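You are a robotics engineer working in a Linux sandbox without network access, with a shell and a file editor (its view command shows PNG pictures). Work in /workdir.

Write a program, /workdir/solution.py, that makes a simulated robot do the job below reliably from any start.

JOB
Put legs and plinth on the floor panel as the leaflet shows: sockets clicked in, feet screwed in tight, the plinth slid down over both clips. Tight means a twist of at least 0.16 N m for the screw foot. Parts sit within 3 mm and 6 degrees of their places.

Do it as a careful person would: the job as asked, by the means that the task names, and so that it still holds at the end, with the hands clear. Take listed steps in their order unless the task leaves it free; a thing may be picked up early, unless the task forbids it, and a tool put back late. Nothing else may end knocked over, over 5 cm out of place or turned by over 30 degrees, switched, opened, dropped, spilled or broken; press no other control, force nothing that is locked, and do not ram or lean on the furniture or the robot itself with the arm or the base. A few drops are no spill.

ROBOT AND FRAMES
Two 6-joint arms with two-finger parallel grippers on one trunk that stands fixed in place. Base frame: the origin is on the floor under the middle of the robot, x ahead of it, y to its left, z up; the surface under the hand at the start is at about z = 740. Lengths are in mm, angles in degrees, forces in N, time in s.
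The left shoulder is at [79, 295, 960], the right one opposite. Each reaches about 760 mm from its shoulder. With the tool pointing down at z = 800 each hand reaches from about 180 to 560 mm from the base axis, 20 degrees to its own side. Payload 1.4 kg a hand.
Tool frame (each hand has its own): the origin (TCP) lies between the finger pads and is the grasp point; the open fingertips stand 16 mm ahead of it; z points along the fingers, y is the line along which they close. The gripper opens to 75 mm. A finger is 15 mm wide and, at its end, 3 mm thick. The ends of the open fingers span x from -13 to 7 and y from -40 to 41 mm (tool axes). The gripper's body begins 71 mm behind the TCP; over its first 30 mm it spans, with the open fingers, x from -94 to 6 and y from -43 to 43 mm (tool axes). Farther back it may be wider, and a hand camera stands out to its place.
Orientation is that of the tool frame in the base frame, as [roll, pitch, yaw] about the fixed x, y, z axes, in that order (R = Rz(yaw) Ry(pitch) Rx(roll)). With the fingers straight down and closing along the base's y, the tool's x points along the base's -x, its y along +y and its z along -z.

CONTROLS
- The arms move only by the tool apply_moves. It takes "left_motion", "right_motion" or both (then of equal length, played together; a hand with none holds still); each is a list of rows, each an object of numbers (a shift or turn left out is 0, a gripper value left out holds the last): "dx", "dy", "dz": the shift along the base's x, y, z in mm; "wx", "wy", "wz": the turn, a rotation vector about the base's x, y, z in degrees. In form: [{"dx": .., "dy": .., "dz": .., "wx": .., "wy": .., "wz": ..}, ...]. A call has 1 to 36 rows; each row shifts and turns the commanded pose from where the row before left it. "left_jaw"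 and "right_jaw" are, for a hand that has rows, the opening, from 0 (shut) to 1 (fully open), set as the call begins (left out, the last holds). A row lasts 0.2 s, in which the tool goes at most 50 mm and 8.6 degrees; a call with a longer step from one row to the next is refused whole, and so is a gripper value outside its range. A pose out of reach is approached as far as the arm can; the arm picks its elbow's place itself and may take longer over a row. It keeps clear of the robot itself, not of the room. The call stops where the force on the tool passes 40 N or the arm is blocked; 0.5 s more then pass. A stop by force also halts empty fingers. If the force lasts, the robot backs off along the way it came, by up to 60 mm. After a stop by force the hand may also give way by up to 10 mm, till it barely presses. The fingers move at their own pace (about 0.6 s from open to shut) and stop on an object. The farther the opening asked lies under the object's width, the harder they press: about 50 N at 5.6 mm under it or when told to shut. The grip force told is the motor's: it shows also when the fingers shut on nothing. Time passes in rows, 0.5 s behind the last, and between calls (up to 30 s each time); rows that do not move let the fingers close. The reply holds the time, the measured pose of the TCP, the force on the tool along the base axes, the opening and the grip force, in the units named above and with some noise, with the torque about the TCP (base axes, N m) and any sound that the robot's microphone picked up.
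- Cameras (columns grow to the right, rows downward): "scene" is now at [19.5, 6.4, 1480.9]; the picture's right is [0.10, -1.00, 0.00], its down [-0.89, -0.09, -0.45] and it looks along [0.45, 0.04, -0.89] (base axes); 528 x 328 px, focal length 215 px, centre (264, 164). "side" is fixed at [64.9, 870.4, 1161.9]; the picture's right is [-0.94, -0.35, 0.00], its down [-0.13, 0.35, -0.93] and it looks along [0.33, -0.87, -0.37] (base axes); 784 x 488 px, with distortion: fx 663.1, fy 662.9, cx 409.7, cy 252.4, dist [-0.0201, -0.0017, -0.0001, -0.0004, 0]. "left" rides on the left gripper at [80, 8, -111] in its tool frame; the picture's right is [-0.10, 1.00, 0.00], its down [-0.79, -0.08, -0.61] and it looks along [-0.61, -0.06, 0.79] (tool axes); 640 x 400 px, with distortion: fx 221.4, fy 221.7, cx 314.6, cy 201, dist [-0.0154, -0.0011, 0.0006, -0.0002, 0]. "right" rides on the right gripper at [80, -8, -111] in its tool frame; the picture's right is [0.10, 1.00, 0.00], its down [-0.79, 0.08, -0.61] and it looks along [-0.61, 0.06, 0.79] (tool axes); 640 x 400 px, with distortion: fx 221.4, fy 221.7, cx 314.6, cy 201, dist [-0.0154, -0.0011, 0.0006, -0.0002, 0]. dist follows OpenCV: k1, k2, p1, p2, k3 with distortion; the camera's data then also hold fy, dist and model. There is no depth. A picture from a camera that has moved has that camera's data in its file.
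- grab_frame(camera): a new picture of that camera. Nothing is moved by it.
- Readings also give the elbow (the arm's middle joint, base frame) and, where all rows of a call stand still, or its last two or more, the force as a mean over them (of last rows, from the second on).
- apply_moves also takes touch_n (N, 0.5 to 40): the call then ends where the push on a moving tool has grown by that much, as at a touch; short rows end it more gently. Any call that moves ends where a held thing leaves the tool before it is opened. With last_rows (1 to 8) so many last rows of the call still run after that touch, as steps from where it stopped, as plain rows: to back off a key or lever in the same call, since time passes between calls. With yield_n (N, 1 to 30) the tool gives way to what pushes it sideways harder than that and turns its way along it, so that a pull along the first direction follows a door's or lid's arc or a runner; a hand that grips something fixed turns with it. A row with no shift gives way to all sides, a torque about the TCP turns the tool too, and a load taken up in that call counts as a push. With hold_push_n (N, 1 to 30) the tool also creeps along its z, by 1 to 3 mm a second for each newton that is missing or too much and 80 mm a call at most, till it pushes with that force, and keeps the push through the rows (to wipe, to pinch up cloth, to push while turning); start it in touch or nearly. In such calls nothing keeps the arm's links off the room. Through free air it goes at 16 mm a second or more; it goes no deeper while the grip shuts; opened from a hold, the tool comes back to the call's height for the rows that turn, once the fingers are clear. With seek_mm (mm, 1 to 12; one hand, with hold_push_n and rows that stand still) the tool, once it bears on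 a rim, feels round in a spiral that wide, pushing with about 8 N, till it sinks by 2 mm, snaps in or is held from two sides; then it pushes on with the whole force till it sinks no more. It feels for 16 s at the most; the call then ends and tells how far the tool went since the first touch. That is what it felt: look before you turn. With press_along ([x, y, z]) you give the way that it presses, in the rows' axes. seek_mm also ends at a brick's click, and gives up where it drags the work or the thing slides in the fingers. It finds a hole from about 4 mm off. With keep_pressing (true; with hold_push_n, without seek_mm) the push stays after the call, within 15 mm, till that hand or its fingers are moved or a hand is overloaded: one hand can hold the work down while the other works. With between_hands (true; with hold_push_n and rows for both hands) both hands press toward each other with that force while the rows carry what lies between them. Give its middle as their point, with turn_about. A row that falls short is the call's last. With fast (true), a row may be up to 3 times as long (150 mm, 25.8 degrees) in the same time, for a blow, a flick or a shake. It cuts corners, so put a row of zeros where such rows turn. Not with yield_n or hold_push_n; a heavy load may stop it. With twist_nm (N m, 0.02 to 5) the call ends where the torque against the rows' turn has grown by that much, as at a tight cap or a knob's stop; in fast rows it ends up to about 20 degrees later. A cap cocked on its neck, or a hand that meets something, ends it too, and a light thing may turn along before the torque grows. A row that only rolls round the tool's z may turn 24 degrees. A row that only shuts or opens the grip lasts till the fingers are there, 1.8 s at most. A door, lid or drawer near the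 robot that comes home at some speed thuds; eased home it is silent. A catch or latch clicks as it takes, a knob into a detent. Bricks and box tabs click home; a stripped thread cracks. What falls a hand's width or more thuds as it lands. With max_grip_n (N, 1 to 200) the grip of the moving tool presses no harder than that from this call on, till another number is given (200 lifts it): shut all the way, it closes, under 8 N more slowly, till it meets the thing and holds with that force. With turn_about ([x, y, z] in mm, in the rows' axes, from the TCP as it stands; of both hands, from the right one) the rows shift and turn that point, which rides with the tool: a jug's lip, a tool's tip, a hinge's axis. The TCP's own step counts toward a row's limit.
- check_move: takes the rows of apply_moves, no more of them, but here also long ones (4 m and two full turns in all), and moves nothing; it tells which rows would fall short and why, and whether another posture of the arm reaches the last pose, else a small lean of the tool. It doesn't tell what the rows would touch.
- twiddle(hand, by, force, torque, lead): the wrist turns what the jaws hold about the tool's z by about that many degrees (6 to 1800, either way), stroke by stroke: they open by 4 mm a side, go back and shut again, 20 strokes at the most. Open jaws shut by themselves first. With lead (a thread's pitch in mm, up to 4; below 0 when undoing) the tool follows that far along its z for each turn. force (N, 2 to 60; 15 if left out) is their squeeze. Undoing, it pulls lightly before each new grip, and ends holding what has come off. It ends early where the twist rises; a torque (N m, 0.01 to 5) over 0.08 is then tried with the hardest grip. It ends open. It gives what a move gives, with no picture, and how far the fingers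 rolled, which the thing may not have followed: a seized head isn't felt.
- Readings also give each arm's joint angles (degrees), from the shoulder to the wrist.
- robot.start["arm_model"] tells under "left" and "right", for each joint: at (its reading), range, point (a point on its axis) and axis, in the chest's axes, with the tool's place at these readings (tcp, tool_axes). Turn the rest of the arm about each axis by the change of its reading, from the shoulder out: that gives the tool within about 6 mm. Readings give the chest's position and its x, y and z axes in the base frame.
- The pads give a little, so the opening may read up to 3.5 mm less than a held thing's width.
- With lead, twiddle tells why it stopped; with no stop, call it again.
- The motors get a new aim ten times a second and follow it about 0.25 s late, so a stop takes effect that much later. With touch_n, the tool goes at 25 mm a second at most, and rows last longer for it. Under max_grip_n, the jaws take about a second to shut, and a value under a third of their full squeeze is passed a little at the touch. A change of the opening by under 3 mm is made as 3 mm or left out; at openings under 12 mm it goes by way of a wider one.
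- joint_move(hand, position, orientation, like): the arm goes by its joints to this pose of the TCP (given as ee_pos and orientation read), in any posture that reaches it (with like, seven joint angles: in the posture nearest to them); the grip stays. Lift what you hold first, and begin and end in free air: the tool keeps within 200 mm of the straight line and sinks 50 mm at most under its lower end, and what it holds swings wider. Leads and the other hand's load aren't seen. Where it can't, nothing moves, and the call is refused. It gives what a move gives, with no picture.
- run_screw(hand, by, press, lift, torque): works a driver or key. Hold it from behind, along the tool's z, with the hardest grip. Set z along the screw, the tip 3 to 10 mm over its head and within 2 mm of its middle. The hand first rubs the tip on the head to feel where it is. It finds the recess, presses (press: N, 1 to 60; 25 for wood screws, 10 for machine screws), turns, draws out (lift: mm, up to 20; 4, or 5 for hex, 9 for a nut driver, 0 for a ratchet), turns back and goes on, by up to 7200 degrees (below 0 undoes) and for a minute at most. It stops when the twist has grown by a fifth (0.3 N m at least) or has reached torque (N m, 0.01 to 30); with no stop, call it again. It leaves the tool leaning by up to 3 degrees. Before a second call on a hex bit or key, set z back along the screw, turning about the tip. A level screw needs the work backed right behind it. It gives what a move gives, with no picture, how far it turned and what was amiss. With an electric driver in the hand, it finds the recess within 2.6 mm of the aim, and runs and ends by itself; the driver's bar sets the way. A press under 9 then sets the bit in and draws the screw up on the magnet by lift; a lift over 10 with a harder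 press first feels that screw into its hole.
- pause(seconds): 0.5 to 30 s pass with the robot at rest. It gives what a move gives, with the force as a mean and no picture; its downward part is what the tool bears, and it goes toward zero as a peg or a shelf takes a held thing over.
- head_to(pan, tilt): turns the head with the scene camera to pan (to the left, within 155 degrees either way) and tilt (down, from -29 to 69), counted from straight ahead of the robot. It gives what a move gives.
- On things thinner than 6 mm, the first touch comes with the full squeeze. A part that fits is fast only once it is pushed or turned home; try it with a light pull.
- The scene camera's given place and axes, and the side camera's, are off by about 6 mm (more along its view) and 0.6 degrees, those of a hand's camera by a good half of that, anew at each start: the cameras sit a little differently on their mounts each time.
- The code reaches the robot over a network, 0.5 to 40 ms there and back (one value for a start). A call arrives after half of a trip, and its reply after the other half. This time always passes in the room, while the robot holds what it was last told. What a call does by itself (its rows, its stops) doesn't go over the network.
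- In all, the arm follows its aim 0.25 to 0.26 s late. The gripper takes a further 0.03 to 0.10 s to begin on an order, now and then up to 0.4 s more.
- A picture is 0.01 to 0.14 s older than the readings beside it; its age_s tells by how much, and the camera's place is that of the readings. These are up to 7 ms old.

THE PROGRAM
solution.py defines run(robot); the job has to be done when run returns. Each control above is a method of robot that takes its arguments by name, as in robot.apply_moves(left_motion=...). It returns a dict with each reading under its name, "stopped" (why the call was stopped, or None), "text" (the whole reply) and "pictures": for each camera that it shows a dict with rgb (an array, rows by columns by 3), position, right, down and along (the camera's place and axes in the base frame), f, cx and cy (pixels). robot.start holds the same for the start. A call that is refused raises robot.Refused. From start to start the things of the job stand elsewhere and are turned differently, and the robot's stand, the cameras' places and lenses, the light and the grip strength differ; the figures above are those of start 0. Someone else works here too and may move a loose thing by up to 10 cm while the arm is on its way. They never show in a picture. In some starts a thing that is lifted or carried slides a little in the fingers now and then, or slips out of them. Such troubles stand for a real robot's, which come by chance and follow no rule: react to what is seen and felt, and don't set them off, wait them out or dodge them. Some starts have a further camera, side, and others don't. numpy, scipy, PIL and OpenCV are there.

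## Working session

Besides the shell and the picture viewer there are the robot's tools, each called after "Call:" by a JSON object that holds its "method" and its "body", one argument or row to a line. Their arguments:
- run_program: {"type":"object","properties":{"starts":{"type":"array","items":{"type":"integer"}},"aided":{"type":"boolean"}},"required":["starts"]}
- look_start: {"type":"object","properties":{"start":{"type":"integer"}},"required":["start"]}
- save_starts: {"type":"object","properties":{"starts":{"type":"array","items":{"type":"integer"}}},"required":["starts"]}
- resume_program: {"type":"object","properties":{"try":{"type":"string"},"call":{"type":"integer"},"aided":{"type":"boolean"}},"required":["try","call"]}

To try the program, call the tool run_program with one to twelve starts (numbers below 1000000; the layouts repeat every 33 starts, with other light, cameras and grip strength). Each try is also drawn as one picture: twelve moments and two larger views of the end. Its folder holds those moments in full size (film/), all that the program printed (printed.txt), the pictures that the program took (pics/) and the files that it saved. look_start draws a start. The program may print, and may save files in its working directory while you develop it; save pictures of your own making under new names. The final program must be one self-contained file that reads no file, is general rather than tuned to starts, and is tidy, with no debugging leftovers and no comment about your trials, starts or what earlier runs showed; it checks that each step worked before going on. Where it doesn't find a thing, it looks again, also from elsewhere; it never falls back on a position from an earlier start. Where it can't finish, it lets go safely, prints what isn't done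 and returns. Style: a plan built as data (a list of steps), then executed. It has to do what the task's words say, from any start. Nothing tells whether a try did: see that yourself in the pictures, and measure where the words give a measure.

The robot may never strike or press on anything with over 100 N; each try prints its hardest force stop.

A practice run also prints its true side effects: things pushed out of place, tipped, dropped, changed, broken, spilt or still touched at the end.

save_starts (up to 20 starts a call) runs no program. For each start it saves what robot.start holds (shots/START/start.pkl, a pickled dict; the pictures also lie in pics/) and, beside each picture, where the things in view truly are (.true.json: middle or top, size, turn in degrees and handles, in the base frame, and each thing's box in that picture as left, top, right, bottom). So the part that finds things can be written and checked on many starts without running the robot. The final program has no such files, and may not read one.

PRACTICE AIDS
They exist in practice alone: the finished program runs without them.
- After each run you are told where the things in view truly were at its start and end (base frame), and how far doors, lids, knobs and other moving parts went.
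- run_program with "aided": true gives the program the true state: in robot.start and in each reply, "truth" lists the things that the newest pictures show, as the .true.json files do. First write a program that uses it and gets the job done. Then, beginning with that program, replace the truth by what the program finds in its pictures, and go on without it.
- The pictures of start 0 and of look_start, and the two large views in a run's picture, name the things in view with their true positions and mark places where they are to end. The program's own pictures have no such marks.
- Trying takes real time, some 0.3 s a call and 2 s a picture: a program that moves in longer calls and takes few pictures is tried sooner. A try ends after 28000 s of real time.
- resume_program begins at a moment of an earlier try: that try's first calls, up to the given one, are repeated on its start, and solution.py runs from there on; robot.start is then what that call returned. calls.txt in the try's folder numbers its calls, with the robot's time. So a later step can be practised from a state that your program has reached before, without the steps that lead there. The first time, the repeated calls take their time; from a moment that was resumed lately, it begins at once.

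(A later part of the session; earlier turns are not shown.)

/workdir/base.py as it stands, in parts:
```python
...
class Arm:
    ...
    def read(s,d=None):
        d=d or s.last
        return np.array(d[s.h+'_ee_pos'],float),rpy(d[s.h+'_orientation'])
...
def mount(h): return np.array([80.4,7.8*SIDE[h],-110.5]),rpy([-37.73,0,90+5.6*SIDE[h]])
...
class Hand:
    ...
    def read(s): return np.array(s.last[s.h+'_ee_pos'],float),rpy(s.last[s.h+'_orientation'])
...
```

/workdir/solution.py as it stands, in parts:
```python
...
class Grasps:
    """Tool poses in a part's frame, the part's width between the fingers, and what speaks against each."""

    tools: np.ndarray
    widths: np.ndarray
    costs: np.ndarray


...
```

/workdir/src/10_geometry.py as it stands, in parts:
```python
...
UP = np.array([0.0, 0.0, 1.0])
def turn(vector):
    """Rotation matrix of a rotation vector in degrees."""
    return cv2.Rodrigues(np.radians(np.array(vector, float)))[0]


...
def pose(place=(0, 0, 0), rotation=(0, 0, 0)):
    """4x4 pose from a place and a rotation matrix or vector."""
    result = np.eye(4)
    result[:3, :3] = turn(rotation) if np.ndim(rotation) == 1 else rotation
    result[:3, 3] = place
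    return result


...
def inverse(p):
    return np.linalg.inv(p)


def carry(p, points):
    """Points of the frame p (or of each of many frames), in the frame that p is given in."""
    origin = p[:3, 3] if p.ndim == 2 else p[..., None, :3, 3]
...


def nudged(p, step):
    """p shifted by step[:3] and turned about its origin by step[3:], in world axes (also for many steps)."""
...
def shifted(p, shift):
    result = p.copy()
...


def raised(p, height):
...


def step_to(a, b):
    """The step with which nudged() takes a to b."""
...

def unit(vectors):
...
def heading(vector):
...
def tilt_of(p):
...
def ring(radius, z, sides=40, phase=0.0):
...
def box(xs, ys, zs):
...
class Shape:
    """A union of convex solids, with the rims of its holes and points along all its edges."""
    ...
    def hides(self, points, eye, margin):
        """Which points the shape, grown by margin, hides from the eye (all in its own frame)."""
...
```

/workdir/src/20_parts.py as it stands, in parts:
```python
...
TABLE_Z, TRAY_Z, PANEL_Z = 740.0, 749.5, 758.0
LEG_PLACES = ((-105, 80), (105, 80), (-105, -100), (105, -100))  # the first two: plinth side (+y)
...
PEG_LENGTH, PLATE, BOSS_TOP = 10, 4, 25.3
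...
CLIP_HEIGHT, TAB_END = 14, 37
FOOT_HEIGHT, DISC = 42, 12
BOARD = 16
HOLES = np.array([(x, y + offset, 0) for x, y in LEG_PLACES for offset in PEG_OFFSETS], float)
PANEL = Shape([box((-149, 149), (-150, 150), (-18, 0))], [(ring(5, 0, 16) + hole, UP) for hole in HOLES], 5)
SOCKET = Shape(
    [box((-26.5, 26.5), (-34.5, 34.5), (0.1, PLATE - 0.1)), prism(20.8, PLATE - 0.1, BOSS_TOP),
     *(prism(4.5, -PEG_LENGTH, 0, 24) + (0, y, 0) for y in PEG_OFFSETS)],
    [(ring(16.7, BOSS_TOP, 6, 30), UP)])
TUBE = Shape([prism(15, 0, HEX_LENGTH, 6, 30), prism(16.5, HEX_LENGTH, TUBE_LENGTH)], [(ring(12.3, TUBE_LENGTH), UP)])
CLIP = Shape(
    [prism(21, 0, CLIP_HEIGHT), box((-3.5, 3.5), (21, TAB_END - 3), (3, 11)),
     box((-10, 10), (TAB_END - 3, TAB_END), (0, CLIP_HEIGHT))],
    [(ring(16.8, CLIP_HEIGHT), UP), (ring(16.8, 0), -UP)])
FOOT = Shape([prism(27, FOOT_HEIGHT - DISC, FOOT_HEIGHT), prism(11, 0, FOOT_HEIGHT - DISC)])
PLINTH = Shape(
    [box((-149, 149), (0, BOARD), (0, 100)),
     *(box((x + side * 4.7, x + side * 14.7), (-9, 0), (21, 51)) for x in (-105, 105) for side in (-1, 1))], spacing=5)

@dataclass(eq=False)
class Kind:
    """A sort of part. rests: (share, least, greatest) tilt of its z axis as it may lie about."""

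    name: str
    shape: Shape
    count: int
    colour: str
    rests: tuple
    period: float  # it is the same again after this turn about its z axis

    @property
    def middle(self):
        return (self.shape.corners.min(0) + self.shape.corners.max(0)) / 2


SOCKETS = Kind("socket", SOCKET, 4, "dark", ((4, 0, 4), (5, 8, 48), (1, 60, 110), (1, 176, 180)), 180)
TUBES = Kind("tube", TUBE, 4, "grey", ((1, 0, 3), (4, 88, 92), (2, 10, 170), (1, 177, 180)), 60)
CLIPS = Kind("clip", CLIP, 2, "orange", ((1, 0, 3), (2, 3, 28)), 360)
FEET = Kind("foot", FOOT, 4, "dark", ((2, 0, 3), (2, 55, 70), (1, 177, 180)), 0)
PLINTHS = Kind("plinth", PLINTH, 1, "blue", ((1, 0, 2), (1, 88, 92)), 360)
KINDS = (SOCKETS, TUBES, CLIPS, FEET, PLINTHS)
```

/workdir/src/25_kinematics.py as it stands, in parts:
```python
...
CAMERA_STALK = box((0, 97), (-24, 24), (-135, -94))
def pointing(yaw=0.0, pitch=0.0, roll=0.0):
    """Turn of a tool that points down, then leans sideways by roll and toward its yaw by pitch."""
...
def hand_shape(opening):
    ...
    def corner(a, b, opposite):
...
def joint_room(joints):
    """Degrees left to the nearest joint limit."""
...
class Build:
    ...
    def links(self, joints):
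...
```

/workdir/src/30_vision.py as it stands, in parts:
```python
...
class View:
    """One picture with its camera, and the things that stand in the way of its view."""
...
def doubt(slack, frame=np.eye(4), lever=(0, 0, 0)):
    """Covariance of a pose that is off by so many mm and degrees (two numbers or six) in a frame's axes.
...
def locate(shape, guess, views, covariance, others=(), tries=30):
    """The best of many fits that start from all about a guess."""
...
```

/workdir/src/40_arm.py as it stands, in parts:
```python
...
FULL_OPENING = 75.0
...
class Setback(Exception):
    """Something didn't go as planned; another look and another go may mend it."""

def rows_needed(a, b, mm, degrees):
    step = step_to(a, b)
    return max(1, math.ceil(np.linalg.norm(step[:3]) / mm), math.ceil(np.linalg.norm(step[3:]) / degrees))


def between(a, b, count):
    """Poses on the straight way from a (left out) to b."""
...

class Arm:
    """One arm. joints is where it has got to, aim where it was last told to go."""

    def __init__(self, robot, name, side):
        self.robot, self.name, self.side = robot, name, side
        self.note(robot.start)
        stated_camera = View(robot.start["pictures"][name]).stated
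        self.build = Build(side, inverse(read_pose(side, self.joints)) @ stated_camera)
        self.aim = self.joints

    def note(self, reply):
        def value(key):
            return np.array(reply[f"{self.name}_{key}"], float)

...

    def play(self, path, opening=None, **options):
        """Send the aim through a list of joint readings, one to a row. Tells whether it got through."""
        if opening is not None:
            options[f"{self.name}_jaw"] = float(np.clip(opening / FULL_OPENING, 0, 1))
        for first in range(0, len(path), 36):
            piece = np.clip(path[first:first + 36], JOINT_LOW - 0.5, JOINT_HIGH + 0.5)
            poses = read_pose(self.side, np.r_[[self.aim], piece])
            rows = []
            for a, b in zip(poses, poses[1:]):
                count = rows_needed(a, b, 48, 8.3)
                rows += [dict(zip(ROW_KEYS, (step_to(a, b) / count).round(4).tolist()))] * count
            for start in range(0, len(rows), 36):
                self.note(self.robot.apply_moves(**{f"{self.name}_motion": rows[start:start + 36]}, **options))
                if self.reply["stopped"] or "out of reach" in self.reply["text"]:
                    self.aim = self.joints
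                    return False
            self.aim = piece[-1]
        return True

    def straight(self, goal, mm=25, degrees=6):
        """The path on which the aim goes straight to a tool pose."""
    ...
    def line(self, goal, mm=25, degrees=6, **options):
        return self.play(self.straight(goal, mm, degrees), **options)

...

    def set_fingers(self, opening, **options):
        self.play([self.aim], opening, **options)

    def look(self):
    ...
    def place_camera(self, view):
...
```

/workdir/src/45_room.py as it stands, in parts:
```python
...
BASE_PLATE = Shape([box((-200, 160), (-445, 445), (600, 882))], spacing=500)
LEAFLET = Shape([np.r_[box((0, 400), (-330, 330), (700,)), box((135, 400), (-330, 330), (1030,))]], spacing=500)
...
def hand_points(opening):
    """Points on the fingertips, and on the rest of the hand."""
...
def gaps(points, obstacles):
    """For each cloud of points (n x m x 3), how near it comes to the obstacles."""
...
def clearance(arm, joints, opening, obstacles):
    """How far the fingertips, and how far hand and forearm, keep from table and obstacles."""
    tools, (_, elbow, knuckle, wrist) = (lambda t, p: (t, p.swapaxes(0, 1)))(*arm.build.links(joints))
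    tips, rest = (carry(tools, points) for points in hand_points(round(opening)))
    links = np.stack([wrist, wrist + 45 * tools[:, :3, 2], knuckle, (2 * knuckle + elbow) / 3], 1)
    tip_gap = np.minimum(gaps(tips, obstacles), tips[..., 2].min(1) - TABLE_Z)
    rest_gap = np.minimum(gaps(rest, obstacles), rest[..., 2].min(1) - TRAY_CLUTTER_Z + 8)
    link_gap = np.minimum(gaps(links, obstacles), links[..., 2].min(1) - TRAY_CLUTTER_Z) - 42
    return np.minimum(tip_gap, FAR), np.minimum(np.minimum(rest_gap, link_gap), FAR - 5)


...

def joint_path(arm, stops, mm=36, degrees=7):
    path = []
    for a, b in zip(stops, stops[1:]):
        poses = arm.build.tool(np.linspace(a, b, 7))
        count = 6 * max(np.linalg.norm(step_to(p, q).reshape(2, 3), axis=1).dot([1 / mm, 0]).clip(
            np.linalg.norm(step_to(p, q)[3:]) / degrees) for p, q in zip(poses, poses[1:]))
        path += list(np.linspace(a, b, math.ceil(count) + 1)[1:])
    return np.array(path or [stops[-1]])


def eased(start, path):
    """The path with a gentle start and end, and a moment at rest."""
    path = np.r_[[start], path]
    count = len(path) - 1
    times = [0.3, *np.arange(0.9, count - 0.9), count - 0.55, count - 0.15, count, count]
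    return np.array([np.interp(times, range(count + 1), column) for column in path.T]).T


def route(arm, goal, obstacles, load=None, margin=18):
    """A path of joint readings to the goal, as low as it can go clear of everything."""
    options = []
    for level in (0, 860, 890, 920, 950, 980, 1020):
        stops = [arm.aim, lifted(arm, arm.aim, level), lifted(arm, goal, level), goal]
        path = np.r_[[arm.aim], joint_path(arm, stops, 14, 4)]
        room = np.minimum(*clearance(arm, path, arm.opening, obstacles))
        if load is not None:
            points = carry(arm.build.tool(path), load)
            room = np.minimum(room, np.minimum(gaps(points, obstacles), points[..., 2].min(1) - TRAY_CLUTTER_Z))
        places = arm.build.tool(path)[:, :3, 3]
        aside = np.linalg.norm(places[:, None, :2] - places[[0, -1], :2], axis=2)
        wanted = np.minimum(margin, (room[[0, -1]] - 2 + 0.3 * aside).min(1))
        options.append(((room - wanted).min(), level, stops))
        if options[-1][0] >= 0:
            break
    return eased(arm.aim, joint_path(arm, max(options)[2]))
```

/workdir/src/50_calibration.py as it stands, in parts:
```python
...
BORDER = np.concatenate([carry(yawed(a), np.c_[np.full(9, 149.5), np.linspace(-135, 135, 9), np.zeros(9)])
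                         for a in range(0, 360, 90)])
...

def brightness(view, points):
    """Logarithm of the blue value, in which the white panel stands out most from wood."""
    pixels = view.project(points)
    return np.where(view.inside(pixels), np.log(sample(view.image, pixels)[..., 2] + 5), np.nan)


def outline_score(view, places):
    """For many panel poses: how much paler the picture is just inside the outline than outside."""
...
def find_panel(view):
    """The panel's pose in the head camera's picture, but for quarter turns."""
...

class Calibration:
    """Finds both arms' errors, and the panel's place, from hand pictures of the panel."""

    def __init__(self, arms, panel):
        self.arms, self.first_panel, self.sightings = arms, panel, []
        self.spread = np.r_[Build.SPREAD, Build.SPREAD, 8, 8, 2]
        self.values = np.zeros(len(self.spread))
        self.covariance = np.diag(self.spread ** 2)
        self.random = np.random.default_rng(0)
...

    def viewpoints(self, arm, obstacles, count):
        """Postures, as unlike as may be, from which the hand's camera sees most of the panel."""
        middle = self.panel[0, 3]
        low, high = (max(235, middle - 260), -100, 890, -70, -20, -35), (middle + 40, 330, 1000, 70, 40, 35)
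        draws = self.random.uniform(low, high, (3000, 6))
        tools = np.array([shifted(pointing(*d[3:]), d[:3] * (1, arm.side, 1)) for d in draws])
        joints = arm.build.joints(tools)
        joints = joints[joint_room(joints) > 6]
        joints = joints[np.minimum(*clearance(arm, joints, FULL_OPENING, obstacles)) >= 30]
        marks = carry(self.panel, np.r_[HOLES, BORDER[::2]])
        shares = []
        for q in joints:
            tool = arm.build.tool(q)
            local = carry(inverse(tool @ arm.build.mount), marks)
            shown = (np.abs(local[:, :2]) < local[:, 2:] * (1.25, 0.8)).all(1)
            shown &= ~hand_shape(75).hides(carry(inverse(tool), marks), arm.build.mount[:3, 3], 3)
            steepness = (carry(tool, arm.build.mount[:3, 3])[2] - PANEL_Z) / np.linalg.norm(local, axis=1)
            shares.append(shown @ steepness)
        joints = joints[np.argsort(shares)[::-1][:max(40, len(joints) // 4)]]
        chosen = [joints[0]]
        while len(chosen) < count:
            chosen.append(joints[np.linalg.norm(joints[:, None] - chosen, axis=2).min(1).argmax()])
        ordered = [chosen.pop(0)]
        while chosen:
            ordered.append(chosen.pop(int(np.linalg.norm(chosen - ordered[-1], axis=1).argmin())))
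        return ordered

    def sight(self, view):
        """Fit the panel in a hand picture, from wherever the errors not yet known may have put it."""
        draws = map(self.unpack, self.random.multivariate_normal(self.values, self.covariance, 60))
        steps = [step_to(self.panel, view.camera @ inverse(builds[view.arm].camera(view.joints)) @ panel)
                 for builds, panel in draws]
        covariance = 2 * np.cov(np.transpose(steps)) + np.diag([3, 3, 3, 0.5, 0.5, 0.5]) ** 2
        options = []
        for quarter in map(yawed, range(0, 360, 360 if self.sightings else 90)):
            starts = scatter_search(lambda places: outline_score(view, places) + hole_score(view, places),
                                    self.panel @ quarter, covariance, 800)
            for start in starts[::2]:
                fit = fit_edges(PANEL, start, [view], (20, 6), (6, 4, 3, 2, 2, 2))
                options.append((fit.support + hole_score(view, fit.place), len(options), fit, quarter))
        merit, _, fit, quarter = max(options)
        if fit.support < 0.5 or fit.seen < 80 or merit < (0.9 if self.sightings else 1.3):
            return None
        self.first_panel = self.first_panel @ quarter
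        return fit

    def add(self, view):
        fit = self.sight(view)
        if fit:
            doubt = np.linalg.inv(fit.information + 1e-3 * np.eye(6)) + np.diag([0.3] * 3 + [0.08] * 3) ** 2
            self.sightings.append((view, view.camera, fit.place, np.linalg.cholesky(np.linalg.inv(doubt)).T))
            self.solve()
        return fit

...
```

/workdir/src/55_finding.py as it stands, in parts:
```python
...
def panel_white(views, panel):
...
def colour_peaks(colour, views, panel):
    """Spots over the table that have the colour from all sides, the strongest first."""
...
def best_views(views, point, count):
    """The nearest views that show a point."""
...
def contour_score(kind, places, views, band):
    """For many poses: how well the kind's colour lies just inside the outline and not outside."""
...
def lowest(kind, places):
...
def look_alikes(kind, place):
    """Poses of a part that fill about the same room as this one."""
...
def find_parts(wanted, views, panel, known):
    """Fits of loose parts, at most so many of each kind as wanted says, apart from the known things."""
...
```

```bash
cd /workdir; cp -r src src_old; python3 - <<'EOF'
s=open('src/20_parts.py').read()
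i=s.index("@dataclass(eq=False)\nclass Kind:")
s=s[:i]+'''@dataclass(eq=False)
class Kind:
    """A sort of part."""

    name: str
    shape: Shape
    count: int
    colour: str
    period: float  # it is the same again after this turn about its z axis
    rests: tuple  # (share, least, greatest) tilt of its z axis as it may lie about
    stands: tuple  # turns from upright in which it can be set down
    seat: float  # height of its origin over the panel when it has been put in
    entry: float  # height over the seat at which it first meets what takes it
    weight: float = 0.3

    @property
    def middle(self):
        return (self.shape.corners.min(0) + self.shape.corners.max(0)) / 2

    @property
    def round(self):
        return self.period <= 60


UPRIGHT = (0, 0, 0)
SOCKETS = Kind("socket", SOCKET, 4, "dark", 180, ((4, 0, 4), (5, 8, 48), (1, 60, 110), (1, 176, 180)),
               ((0, 24, 0), (0, -24, 0)), 0, PEG_LENGTH)
TUBES = Kind("tube", TUBE, 4, "grey", 60, ((1, 0, 3), (4, 88, 92), (2, 10, 170), (1, 177, 180)),
             (UPRIGHT, (90, 0, 0), (0, 90, 0)), 6, 20)
CLIPS = Kind("clip", CLIP, 2, "orange", 360, ((1, 0, 3), (2, 3, 28)), (UPRIGHT,), 26, 70)
FEET = Kind("foot", FOOT, 4, "dark", 20, ((2, 0, 3), (2, 55, 70), (1, 177, 180)),
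            (UPRIGHT, (62, 0, 0), (0, 62, 0)), 80, 16)
PLINTHS = Kind("plinth", PLINTH, 1, "blue", 360, ((1, 0, 2), (1, 88, 92)), (UPRIGHT,), 0, 27, weight=3.0)
KINDS = (SOCKETS, TUBES, CLIPS, FEET, PLINTHS)
THREAD_PITCH, THREAD_LENGTH = 3, 12


@dataclass(eq=False)
class Part:
    kind: Kind
    place: np.ndarray


@dataclass(eq=False)
class Slot:
    """A part's place on the panel. fast: the part in it has been clicked or screwed home."""

    name: str
    kind: Kind
    spot: tuple
    part: Part = None
    fast: bool = False

    def poses(self, panel):
        """The ways that a part can sit in it."""
        sunk = THREAD_LENGTH * (self.kind is FEET and self.fast)
        return [panel @ pose((*self.spot, self.kind.seat - sunk), (0, 0, yaw)) for yaw in range(0, 360, self.kind.period)]

    def nearest(self, panel, place):
        return min(self.poses(panel), key=lambda seat: abs(step_to(seat, place)[5]))

    def has_entered(self, panel, place):
        """Whether a part at that place has found its way in, though it may not be home."""
        step = step_to(self.nearest(panel, place), place)
        return np.hypot(*step[:2]) < 5 and step[2] < self.kind.entry - 2.5 and tilt_of(place) < 6
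'''
open('src/20_parts.py','w').write(s)

s=open('src/40_arm.py').read()
s=s.replace('''    def play(self, path, opening=None, **options):
        """Send the aim through a list of joint readings, one to a row. Tells whether it got through."""
''','''    def play(self, path, opening=None, **options):
        """Send the aim through a list of joint readings, one to a row."""
        if joint_room(np.array(path)).min() < -12:
            raise Setback(f"the {self.name} arm can't reach that far")
''')
s=s.replace('''                    self.aim = self.joints
                    return False
            self.aim = piece[-1]
        return True
''','''                    self.aim = self.joints
                    raise Stopped(f"the {self.name} arm was stopped: {self.reply['stopped'] or 'out of reach'}")
            self.aim = piece[-1]
''')
s=s.replace('''def rows_needed(''','''class Stopped(Setback):
    """The robot ended a move early."""


def rows_needed(''')
s=s.replace("        return self.play(self.straight(goal, mm, degrees), **options)","        self.play(eased(self.aim, self.straight(goal, mm, degrees)), **options)")
r=open('src/45_room.py').read()
i=r.index("def eased(");j=r.index("def route(")
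e=r[i:j];r=r[:i]+r[j:]
s=s.replace("class Arm:",e+"class Arm:")
s=s.replace('''    def set_fingers(''','''    def relax(self):
        """Take all push off the tool."""
        self.play(np.linspace(self.aim, self.joints, 2 + int(np.abs(self.aim - self.joints).max() / 2.5))[1:])
        self.play([self.joints])

    def set_fingers(''')
open('src/40_arm.py','w').write(s)

r=r.replace('''    tools, (_, elbow, knuckle, wrist) = (lambda t, p: (t, p.swapaxes(0, 1)))(*arm.build.links(joints))
''','''    tools, places = arm.build.links(joints)
    _, elbow, knuckle, wrist = places.swapaxes(0, 1)
''')
i=r.index("def joint_path(");j=r.index("def route(")
r=r[:i]+'''def joint_path(arm, stops, mm=36, degrees=7):
    """Rows from one set of joint readings to the next, in none of which the tool goes farther than that."""
    path = []
    for a, b in zip(stops, stops[1:]):
        poses = arm.build.tool(np.linspace(a, b, 7))
        steps = np.array([step_to(p, q) for p, q in zip(poses, poses[1:])])
        count = 6 * (np.linalg.norm(steps.reshape(-1, 2, 3), axis=2) / (mm, degrees)).max()
        path += list(np.linspace(a, b, math.ceil(count) + 1)[1:])
    return np.array(path or [stops[-1]])


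'''+r[j:]
r=r.replace("def route(arm, goal, obstacles, load=None, margin=18):","def route(arm, goal, obstacles, opening, load=None, margin=18):").replace("clearance(arm, path, arm.opening, obstacles)","clearance(arm, path, opening, obstacles)")
r=r.replace("for level in (0, 860, 890, 920, 950, 980, 1020):","for level in (0, 830, 860, 890, 920, 950, 980, 1020):")
r+='''

def travel(arm, goal, obstacles, opening=FULL_OPENING):
    """Take an empty hand to the goal's joint readings."""
    arm.play(route(arm, goal, obstacles, max(opening, arm.opening)), opening)
    if np.abs(arm.aim - arm.joints).max() > 1.2:  # after a stop, the robot aims elsewhere than was noted
        arm.aim = arm.joints
        arm.play(joint_path(arm, [arm.aim, goal], 8, 2))


def body_of(arm):
    """An arm as obstacles to the other."""
    tools, places = arm.build.links(arm.joints)
    cube = box(*[(-36, 36)] * 3)
    limbs = [np.r_[cube + a, cube + b] for a, b in itertools.pairwise([*places[0, 1:], carry(tools[0], (-44, 0, -120))])]
    return [(hand_shape(round(arm.opening)), tools[0]), (Shape([CAMERA_STALK], spacing=500), tools[0]),
            (Shape(limbs, spacing=500), pose())]


def viewpoints(arm, marks, obstacles, count, facing=UP, pool=0.25):
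    """Postures from which the hand's camera sees marks on a face well. Of the best share, the most unlike."""
    x, y, _ = marks.mean(0)
    low, high = (max(235, x - 300), y - 300, 890, -80, -20, -35), (max(300, x + 40), y + 300, 1000, 80, 45, 35)
    draws = np.random.default_rng(0).uniform(low, high, (4000, 6))
    joints = arm.build.joints(np.array([shifted(pointing(*d[3:]), d[:3]) for d in draws if d[1] * arm.side > -100]))
    joints = joints[joint_room(joints) > 6]
    joints = joints[np.minimum(*clearance(arm, joints, FULL_OPENING, obstacles)) >= 30]
    merits = []
    for tool in arm.build.tool(joints):
        camera = tool @ arm.build.mount
        local = carry(inverse(camera), marks)
        shown = (np.abs(local[:, :2]) < local[:, 2:] * (1.25, 0.8)).all(1)
        shown &= ~hand_shape(75).hides(carry(inverse(tool), marks), arm.build.mount[:3, 3], 3)
        merits.append(shown @ ((camera[:3, 3] - marks) @ facing / np.linalg.norm(local, axis=1) ** 1.3))
    joints = joints[np.argsort(merits)[::-1][:max(10, int(len(joints) * pool))]]
    chosen = list(joints[:1])
    while 0 < len(chosen) < count:
        chosen.append(joints[np.linalg.norm(joints[:, None] - chosen, axis=2).min(1).argmax()])
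    ordered = [arm.aim]
    while chosen:
        ordered.append(chosen.pop(int(np.linalg.norm(chosen - ordered[-1], axis=1).argmin())))
    return ordered[1:]
'''
open('src/45_room.py','w').write(r)
s=open('src/50_calibration.py').read()
i=s.index("    def viewpoints(");j=s.index("    def sight(")
s=s[:i]+s[j:]
s=s.replace('''def brightness(''','''PANEL_MARKS = np.r_[HOLES, BORDER[::2]]


def brightness(''').replace("axis=0)\n\n\nPANEL_MARKS","axis=0)\nPANEL_MARKS")
s=s.replace('''            doubt = np.linalg.inv(fit''','''            spread = np.linalg.inv(fit''').replace("np.linalg.inv(doubt)).T","np.linalg.inv(spread)).T")
s=s.replace('''class Calibration:''','''def see_panel(panel, views, others):
    """The panel's pose as pictures have it, if it lies about where it was; else None."""
    for spread, tries in ((1, 12), (3, 40)):
        fit = locate(PANEL, panel, views, doubt((3 * spread, 3 * spread, 2, 0.4, 0.4, spread)), others, tries)
        if fit.support > 0.55:
            break
    return fit.place if fit.support > 0.42 and fit.seen > 40 else None


def seek_panel(panel, views, others):
    """The panel's pose after it has been moved by a hand's width or two."""
    steps = box(range(-130, 131, 10), range(-130, 131, 10), range(-36, 37, 4))
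    places = nudged(panel, np.insert(steps, [2, 2, 2], 0, axis=1))
    return see_panel(places[sum(outline_score(view, places) for view in views).argmax()], views, others)


class Calibration:''')
open('src/50_calibration.py','w').write(s)
EOF
cat > src/60_grasps.py <<'EOF'
# ---------------------------------------------------------------- choosing grasps

PICK_LIFT = 35
REGRASP_COST = 6.0


@dataclass(eq=False)
class Grasps:
    """Tool poses in a part's frame, the part's width between the fingers, and what speaks against each."""

    tools: np.ndarray
    widths: np.ndarray
    costs: np.ndarray


def opening_for(width):
    return min(FULL_OPENING, width + 20)


def grasps_at(point, width, ahead, yaws, pitches, cost=0.0, corner=0):
    """Grasps that have a point that far ahead of the TCP; leaning, they rise by the fingertip's corner."""
    return [(pose(point + UP * corner * abs(math.sin(math.radians(pitch)))) @ pointing(yaw, pitch) @ pose((0, 0, -ahead)),
             width, cost + min(abs(pitch - 5), 75) / 30) for yaw in yaws for pitch in pitches]


@functools.cache
def grasps_on(kind):
    leans, all_round = range(-30, 71, 5), range(0, 360, 15)
    if kind is SOCKETS:
        entries = grasps_at(UP * (PLATE + 3), 38, 16, range(30, 360, 60), leans, corner=6)
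        entries += grasps_at(UP * 18, 38, 10, range(30, 360, 60), range(-90, 121, 10), cost=3)
    elif kind is TUBES:
        entries = grasps_at(UP * 66, 33, 6, all_round, range(-170, 181, 10))
        entries += grasps_at(UP * 36, 33, 6, all_round, range(-165, 181, 15), cost=1)
    elif kind is CLIPS:
        entries = grasps_at(UP * 3, 42, 16, range(0, 360, 10), leans, corner=5)
    elif kind is FEET:
        entries = grasps_at(UP * (FOOT_HEIGHT - DISC), 54, 16, all_round, leans, corner=5)
        entries += grasps_at(UP * (FOOT_HEIGHT - DISC / 2), 54, 8, all_round, range(-165, 181, 15), cost=3)
    else:
        entries = [entry for x in range(-60, 61, 20) for entry in
                   grasps_at(np.array([x, BOARD / 2, 80]), BOARD, 0, (0, 180), range(-40, 61, 5), cost=abs(x) / 12)]
        entries += [entry for x in (-105, 105) for yaw, sign in ((90, 1), (270, -1)) for entry in
                    grasps_at(np.array([x, -4.5, 36]), 29, 16, (yaw,), sign * np.arange(40, 91, 5), cost=4)]
    tools, widths, costs = map(np.array, zip(*entries))
    free = np.ones(len(tools), bool)
    for width in np.unique(widths):
        for opening in (width + 7, opening_for(width)):
            tips, rest = (gaps(carry(tools, points), [(kind.shape, pose())]) for points in hand_points(round(opening)))
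            free &= (widths != width) | ((tips > 0) & (rest > 2))
    return Grasps(tools[free], widths[free], costs[free])


def hover_of(tools, lift):
    return raised(tools, lift) @ pose((0, 0, -30))


def approach_joints(arm, tools, lift):
    return [arm.build.joints(t) for t in (tools, raised(tools, lift), hover_of(tools, lift))]


def reach_costs(arm, tools, lift):
    """How awkward it is for the arm to come down to each of these tool poses (inf: it can't)."""
    costs = np.full(len(tools), np.inf)
    distance = np.hypot(tools[:, 0, 3] - 60, tools[:, 1, 3] - 300 * arm.side)
    some = (tools[:, 2, 2] < 0.1) & (np.abs(tools[:, 2, 1]) < 0.8) & (distance < 780)
    stages = approach_joints(arm, tools[some], lift)
    joints, room = stages[0], np.min([joint_room(joints) for joints in stages], axis=0)
    awkward = ((joints[:, 4] - 90) / 60) ** 2 + (joints[:, 5] / 110) ** 2 + 12 / np.maximum(room, 1)
    awkward += np.maximum(50 - joints[:, 2], 0) / 15 + np.maximum(distance[some] - 430, 0) / 60
    costs[some] = np.where(room > 4, awkward, np.inf)
    return costs


def crowding(arm, tools, widths, lift, obstacles):
    """What the nearness of other things adds to the cost of each tool pose (inf: the hand would touch)."""
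    costs = np.zeros(len(tools))
    for width in np.unique(widths):
        some = widths == width
        tips, rest = np.min([clearance(arm, joints, opening_for(width), obstacles)
                             for joints in approach_joints(arm, tools[some], lift)], axis=0)
        costs[some] = np.where((tips > 0.5) & (rest > 4), 6 / np.maximum(tips + 2, 1) + 25 / np.maximum(rest, 1), np.inf)
    return costs


@dataclass
class Move:
    """The first hop of a part's way: who takes it how, and where to. last: that is where it is to end."""

    cost: float
    arm: Arm
    grasp: np.ndarray
    width: float
    goal: np.ndarray
    last: bool


def cheapest_chain(costs, own, ends):
    """Hops (site, grasp, site) from site 0 to one of the sites 1 to ends, by a table of site and grasp costs."""
    reached, chains = np.r_[0, np.full(len(costs) - 1, np.inf)], [[]] * len(costs)
    best = np.inf, []
    for hop in range(3):
        leaving = reached[:, None] + costs
        origins = leaving.argmin(0)
        arriving = leaving.min(0) + own + REGRASP_COST * (hop > 0) + costs
        chains = [chains[origins[grasp]] + [(origins[grasp], grasp, site)] for site, grasp in enumerate(arriving.argmin(1))]
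        reached = arriving.min(1)
        end = 1 + reached[1:ends + 1].argmin()
        if reached[end] < best[0]:
            best = reached[end], chains[end]
        reached[:ends + 1] = np.inf
    return best


def best_move(arms, grasps, sites, ends, obstacles, holder=None):
    """Sites are (pose, lift): where the part is, then so many ends, then where it may be set down between.

    holder: the arm that has the part in the last of the grasps already."""
    size, hope = len(grasps.costs), 1.5  # hope: the crowding that is assumed till it has been worked out
    own = np.tile(grasps.costs, 2)
    costs = hope + np.array([np.concatenate([reach_costs(arm, place @ grasps.tools, lift) for arm in arms])
                             for place, lift in sites], np.float32)
    known = ~np.isfinite(costs)
    if holder:
        costs[0], known[0] = np.inf, True
        costs[0, (arms.index(holder) + 1) * size - 1] = 0
    for _ in range(400):
        total, chain = cheapest_chain(costs, own, ends)
        if not chain:
            return None
        if all(known[a, grasp] and known[b, grasp] for a, grasp, b in chain):
            _, grasp, site = chain[0]
            return Move(total, arms[grasp // size], grasps.tools[grasp % size], grasps.widths[grasp % size],
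                        sites[site][0], site <= ends)
        for a, grasp, b in chain:
            first = grasp // size * size
            for site in (a, b):
                ranks = np.where(known[site], np.inf, costs[a] + costs[b] + own)[first:first + size]
                some = np.argsort(ranks)[:min(np.isfinite(ranks).sum(), 150 if site == 0 else 30)]
                place, lift = sites[site]
                costs[site, first + some] += crowding(arms[grasp // size], place @ grasps.tools[some],
                                                      grasps.widths[some], lift, obstacles) - hope
                known[site, first + some] = True
    return None
EOF
cat > src/65_bench.py <<'EOF'
# ---------------------------------------------------------------- knowing what is where

LOOKOUTS = ((470, 230, 930, 0, 25), (360, 230, 920, 0, 0), (260, 240, 930, 0, -12),
            (270, 450, 930, 10, -12), (370, 450, 920, 0, 0), (470, 430, 930, 0, 25))  # x, y, z, yaw, pitch
PARKING = (270, 430, 960, 20, 5)
RESTING_SPOTS = ((0, -10), (0, -85), (0, 65), (-85, -10), (85, -10))  # on the panel, between the legs
UNSEEN_THINGS = Shape([box((150, 900), (-700, 700), (700, 858))], spacing=900)
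BUMP = Shape([box((-7, 7), (-7, 7), (-30, 0))], spacing=50)


def posture(arm, x, y, z, yaw, pitch):
    return arm.build.joints(shifted(pointing(yaw * arm.side, pitch), (x, y * arm.side, z)))


def leg_slots(kind, count=4):
    return [Slot(f"{kind.name} {k + 1}", kind, spot) for k, spot in enumerate(LEG_PLACES[:count])]


class Bench:
    """The two arms, and what is known of the panel and the parts."""

    def __init__(self, robot):
        self.robot = robot
        self.arms = [Arm(robot, "left", 1), Arm(robot, "right", -1)]
        self.panel = self.first_panel = self.hold = None
        self.loose, self.bumps, self.setbacks = [], [], 0
        self.slots = [*leg_slots(SOCKETS), *leg_slots(TUBES), *leg_slots(CLIPS, 2),
                      Slot("plinth", PLINTHS, (0, LEG_PLACES[0][1] + TAB_END + 1.5)), *leg_slots(FEET)]

    def other(self, arm):
        return self.arms[arm is self.arms[0]]

    def things(self, but=None):
        """Shapes and poses of the parts."""
        parts = self.loose + [slot.part for slot in self.slots if slot.part]
        return [(part.kind.shape, part.place) for part in parts if part is not but]

    def obstacles(self, but=None, wary=False):
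        """wary: things may stand where they aren't known to."""
        obstacles = [(BASE_PLATE, pose()), *self.bumps, *self.things(but)]
        if self.panel is not None:
            obstacles += [(PANEL, self.panel), (LEAFLET, pose((self.first_panel[0, 3] + 230, self.first_panel[1, 3], 0)))]
        return obstacles + [(UNSEEN_THINGS, pose())] * wary

    def move_panel(self, seen):
        panel = pose((*seen[:2, 3], PANEL_Z), (0, 0, heading(seen[:, 0])))
        for slot in self.slots:
            if slot.part:
                slot.part.place = panel @ inverse(self.panel) @ slot.part.place
        self.panel = panel

    def park(self, arm, wary=False):
        goal = posture(arm, *PARKING)
        if np.abs(arm.aim - goal).max() > 2:
            travel(arm, goal, self.obstacles(wary=wary))

    def pictures(self, arm, postures):
        self.park(self.other(arm), wary=True)
        for joints in postures:
            travel(arm, joints, self.obstacles(wary=True))
            yield arm.look()

    def pictures_of(self, arm, marks, count, pool):
        return self.pictures(arm, viewpoints(arm, marks, self.obstacles(wary=True), count, pool=pool))

    def lookout_pictures(self, arm):
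        return list(self.pictures(arm, [posture(arm, *lookout) for lookout in LOOKOUTS]))

    def calibrate(self):
        """Find the panel, and by it the errors of both arms. Gives the pictures that were taken."""
        for arm in self.arms:
            self.park(arm, wary=True)
        for pan, tilt in ((0, 62), (12, 55), (-12, 68)):
            self.robot.head_to(pan=pan, tilt=tilt)
            panel = find_panel(View(self.robot.grab_frame(camera="scene")["pictures"]["scene"]))
            if panel is not None:
                break
        else:
            raise Setback("the floor panel wasn't found")
        self.panel = self.first_panel = panel
        calibration, views = Calibration(self.arms, panel), []
        for arm in self.arms:
            sighted = 0
            for count in (8, 13):
                if sighted < 6:
                    for view in self.pictures_of(arm, carry(calibration.panel, PANEL_MARKS), count, 0.25):
                        sighted += bool(calibration.add(view))
                        views.append(view)
            if sighted < 6:
                raise Setback(f"the {arm.name} hand's camera didn't make out the floor panel")
            views += self.lookout_pictures(arm)
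        self.panel = self.first_panel = calibration.panel
        for view in views:
            view.arm.place_camera(view)
        for arm in self.arms:
            arm.white = panel_white([view for view in views if view.arm is arm], self.panel)
        return views

    def look_over_panel(self):
        """Find the panel again and see that what was put in is still in. Gives the pictures."""
        views = [view for arm in self.arms for view in self.pictures_of(arm, carry(self.panel, PANEL_MARKS), 3, 0.25)]
        seen = see_panel(self.panel, views, self.things())
        seen = seek_panel(self.panel, views, []) if seen is None else seen
        if seen is None:
            raise Setback("the floor panel wasn't found again")
        self.move_panel(seen)
        for slot in self.slots:
            if slot.part and self.sits(slot, views, self.panel, leeway=2) is False:
                self.loose.append(slot.part)
                slot.part, slot.fast = None, False
        return views

    def missing(self):
        found = self.loose + [slot.part for slot in self.slots if slot.part]
        counts = {kind: kind.count - sum(part.kind is kind for part in found) for kind in KINDS}
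        return {kind: count for kind, count in counts.items() if count}

    def find_loose(self, views):
        """Find all parts that aren't in yet; what the pictures leave unexplained is looked at from nearer."""
        self.loose = [part for part in self.loose if self.confirm(part, best_views(views, centre_of(part), 4), 0.48)]
        visited = []
        for closer in (True, True, False):
            known = [(PANEL, self.panel), *self.things()]
            self.loose += [Part(kind, fit.place) for kind, fit, _ in find_parts(self.missing(), views, self.panel, known)]
            for kind, count in self.missing().items() if closer else ():
                spots = [spot for spot in colour_peaks(kind.colour, views, self.panel)
                         if gaps(spot[None, None], [(PANEL, self.panel), *self.things()])[0] > 8
                         and all(np.linalg.norm(spot - other) > 80 for other in visited)]
                for spot in spots[:count + 1]:
                    visited.append(spot)
                    views = views + list(self.pictures_of(self.arms[int(spot[1] < 0)], spot + ring(40, 0, 8), 2, 0.04))

    def survey(self):
        if self.arms[0].white is None or self.arms[1].white is None:
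            views = self.calibrate()
        else:
            views = self.look_over_panel()
            views += [view for arm in self.arms[::-1] if self.loose or self.missing() for view in self.lookout_pictures(arm)]
        self.find_loose(views)

    def confirm(self, part, views, least=0.42, spread=1.0):
        """Refine a loose part's pose by pictures. Tells whether it is there."""
        kind = part.kind
        slack = spread * np.array((4, 4, 2.5, 1, 1, 2) if kind is PLINTHS else (4, 4, 2.5, 3, 3, 20 if kind is TUBES else 6))
        fits = [locate(kind.shape, guess, views, doubt(slack, guess), self.things(part)) for guess in look_alikes(kind, part.place)]
        fit = max(fits, key=lambda f: f.support + 0.03 * (f is fits[0]))
        there = fit.support > least and fit.seen > 15 and contour_score(kind, fit.place[None], views, 2.5)[0] > 0.12
        if there:
            part.place = fit.place
        return there

    def sits(self, slot, views, panel, leeway=1.0):
        """Whether pictures show the slot's part in its place (None: they show too little to tell)."""
        kind, seat = slot.kind, slot.nearest(panel, slot.part.place)
        slack = (2, 2, 2, 0.7, 0.7, 0.7) if kind is PLINTHS else (2.5, 2.5, 3.5, 2, 2, 4)
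        fit = locate(kind.shape, seat, views, doubt(slack, seat), self.things(slot.part))
        miss = np.abs(step_to(seat, fit.place))
        limits = leeway * np.array([3.5, 3.5, 3.5, 5, 5, 180 if kind.round else 5])
        if fit.seen < 25:
            return None
        return bool(fit.support > 0.3 / leeway and (miss < limits).all())

    def resting_sites(self, part):
        """Poses, on the panel and where it lies now, in which a part can be set down."""
        kind, others = part.kind, self.things(part)
        turns = [turn(stand) for stand in kind.stands]
        spots = list(carry(self.panel, np.c_[RESTING_SPOTS, np.zeros(len(RESTING_SPOTS))]))
        if kind is TUBES and abs(tilt_of(part.place) - 90) < 20:
            axis = part.place[:3, 2]
            turns = [*turns[:1], turn(unit(np.cross(UP, axis)) * (90 - tilt_of(part.place))) @ part.place[:3, :3]]
        if kind is PLINTHS and abs(tilt_of(part.place) - 90) < 8 and lowest(kind, part.place) < TABLE_Z + 5:
            spots.append(np.r_[centre_of(part)[:2], TABLE_Z])
        sites = []
        for spot, axes, yaw in itertools.product(spots, turns, range(0, 360, 30)):
            axes = turn(UP * (yaw + heading(self.panel[:, 0]))) @ axes
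            place = pose(spot - axes @ kind.middle, axes)
            place = raised(place, spot[2] - lowest(kind, place))
            if gaps(carry(place, kind.shape.points[::3])[None], others)[0] > 12:
                sites.append((place, PICK_LIFT))
        return sites

    def plan_move(self, part, ends, regrasp):
        """The first hop on a part's best way to one of the ends (pose, lift); with regrasp, also by way of rests."""
        grasps, hold = grasps_on(part.kind), self.hold
        chance = np.random.default_rng(self.setbacks).uniform(0, min(self.setbacks, 2), len(grasps.costs))
        grasps = Grasps(grasps.tools, grasps.widths, grasps.costs + chance)
        if hold:
            grasps = Grasps(np.r_[grasps.tools, [inverse(hold.inside)]], np.r_[grasps.widths, hold.width], np.r_[grasps.costs, 0])
        sites = [(part.place, PICK_LIFT), *ends, *(self.resting_sites(part) if regrasp else ())]
        return best_move(self.arms, grasps, sites, len(ends), self.obstacles(part), hold and hold.arm)


def centre_of(part):
    return carry(part.place, part.kind.middle)
EOF
python3 - <<'EOF'
s=open('/workdir/src/40_arm.py').read()
s=s.replace("        self.aim = self.joints\n\n    def note","        self.aim = self.joints\n        self.white = None  # the panel's colour in its camera\n\n    def note")
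open('/workdir/src/40_arm.py','w').write(s)
EOF
```

```text
(no output)
```

```bash
cd /workdir; ls; wc -l src/*.py; cat mk.sh; cat harness.py
```

```text
C.pkl
D.pkl
__pycache__
base.py
cal.pkl
cal.py
cal2.py
cal3.py
cal4.py
cam.py
dev.py
dims.py
e1.py
e10.py
e11.py
e12.py
e13.py
e2.py
e3.py
e4.py
e5.py
e6.py
e7.py
e8.py
e9.py
exlib.py
exp.py
harness.py
kin0.py
lg.sh
lg2.sh
mk.sh
mos.py
pics
recal.py
runs
shots
solution.py
src
src_old
start0
t1.py
t10.py
t11.py
t12.py
t13.py
t14.py
t15.py
t16.py
t17.py
t18.py
t19.py
t2.py
t3.py
t4.py
t5.py
t6.py
t7.py
t8.py
t9.py
tr.py
v
   11 src/00_head.py
  156 src/10_geometry.py
   94 src/20_parts.py
  135 src/25_kinematics.py
  144 src/30_vision.py
  114 src/40_arm.py
  127 src/45_room.py
  114 src/50_calibration.py
  155 src/55_finding.py
  144 src/60_grasps.py
  194 src/65_bench.py
 1388 total
#!/bin/bash
cd /workdir; (for f in src/*.py; do cat $f; echo; echo; done; cat harness.py "$@") > solution.py; python3 -m py_compile solution.py
import os, pickle, threading, time, traceback, sys
np.set_printoptions(precision=2, suppress=True, linewidth=170)
def watchdog(sec):
    t = threading.Timer(sec, lambda: os._exit(3)); t.daemon = True; t.start()
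LOGF = []
def log(*a):
    if not LOGF: LOGF.append(open('log.txt', 'w'))
    print(*a, file=LOGF[0], flush=True)
class Spy:
    """logs calls; keeps truth"""
    def __init__(s, r): s.r = r; s.start = r.start; s.Refused = r.Refused; s.n = 0; s.calls = []; s.truth = list(r.start.get('truth') or [])
    def __getattr__(s, k):
        f = getattr(s.r, k)
        def g(**a):
            d = f(**a); s.n += 1
            if d.get('truth'): s.truth = d['truth']
            s.calls.append((k, a, {x: y for x, y in d.items() if x != 'pictures'}))
            return d
        return g
```

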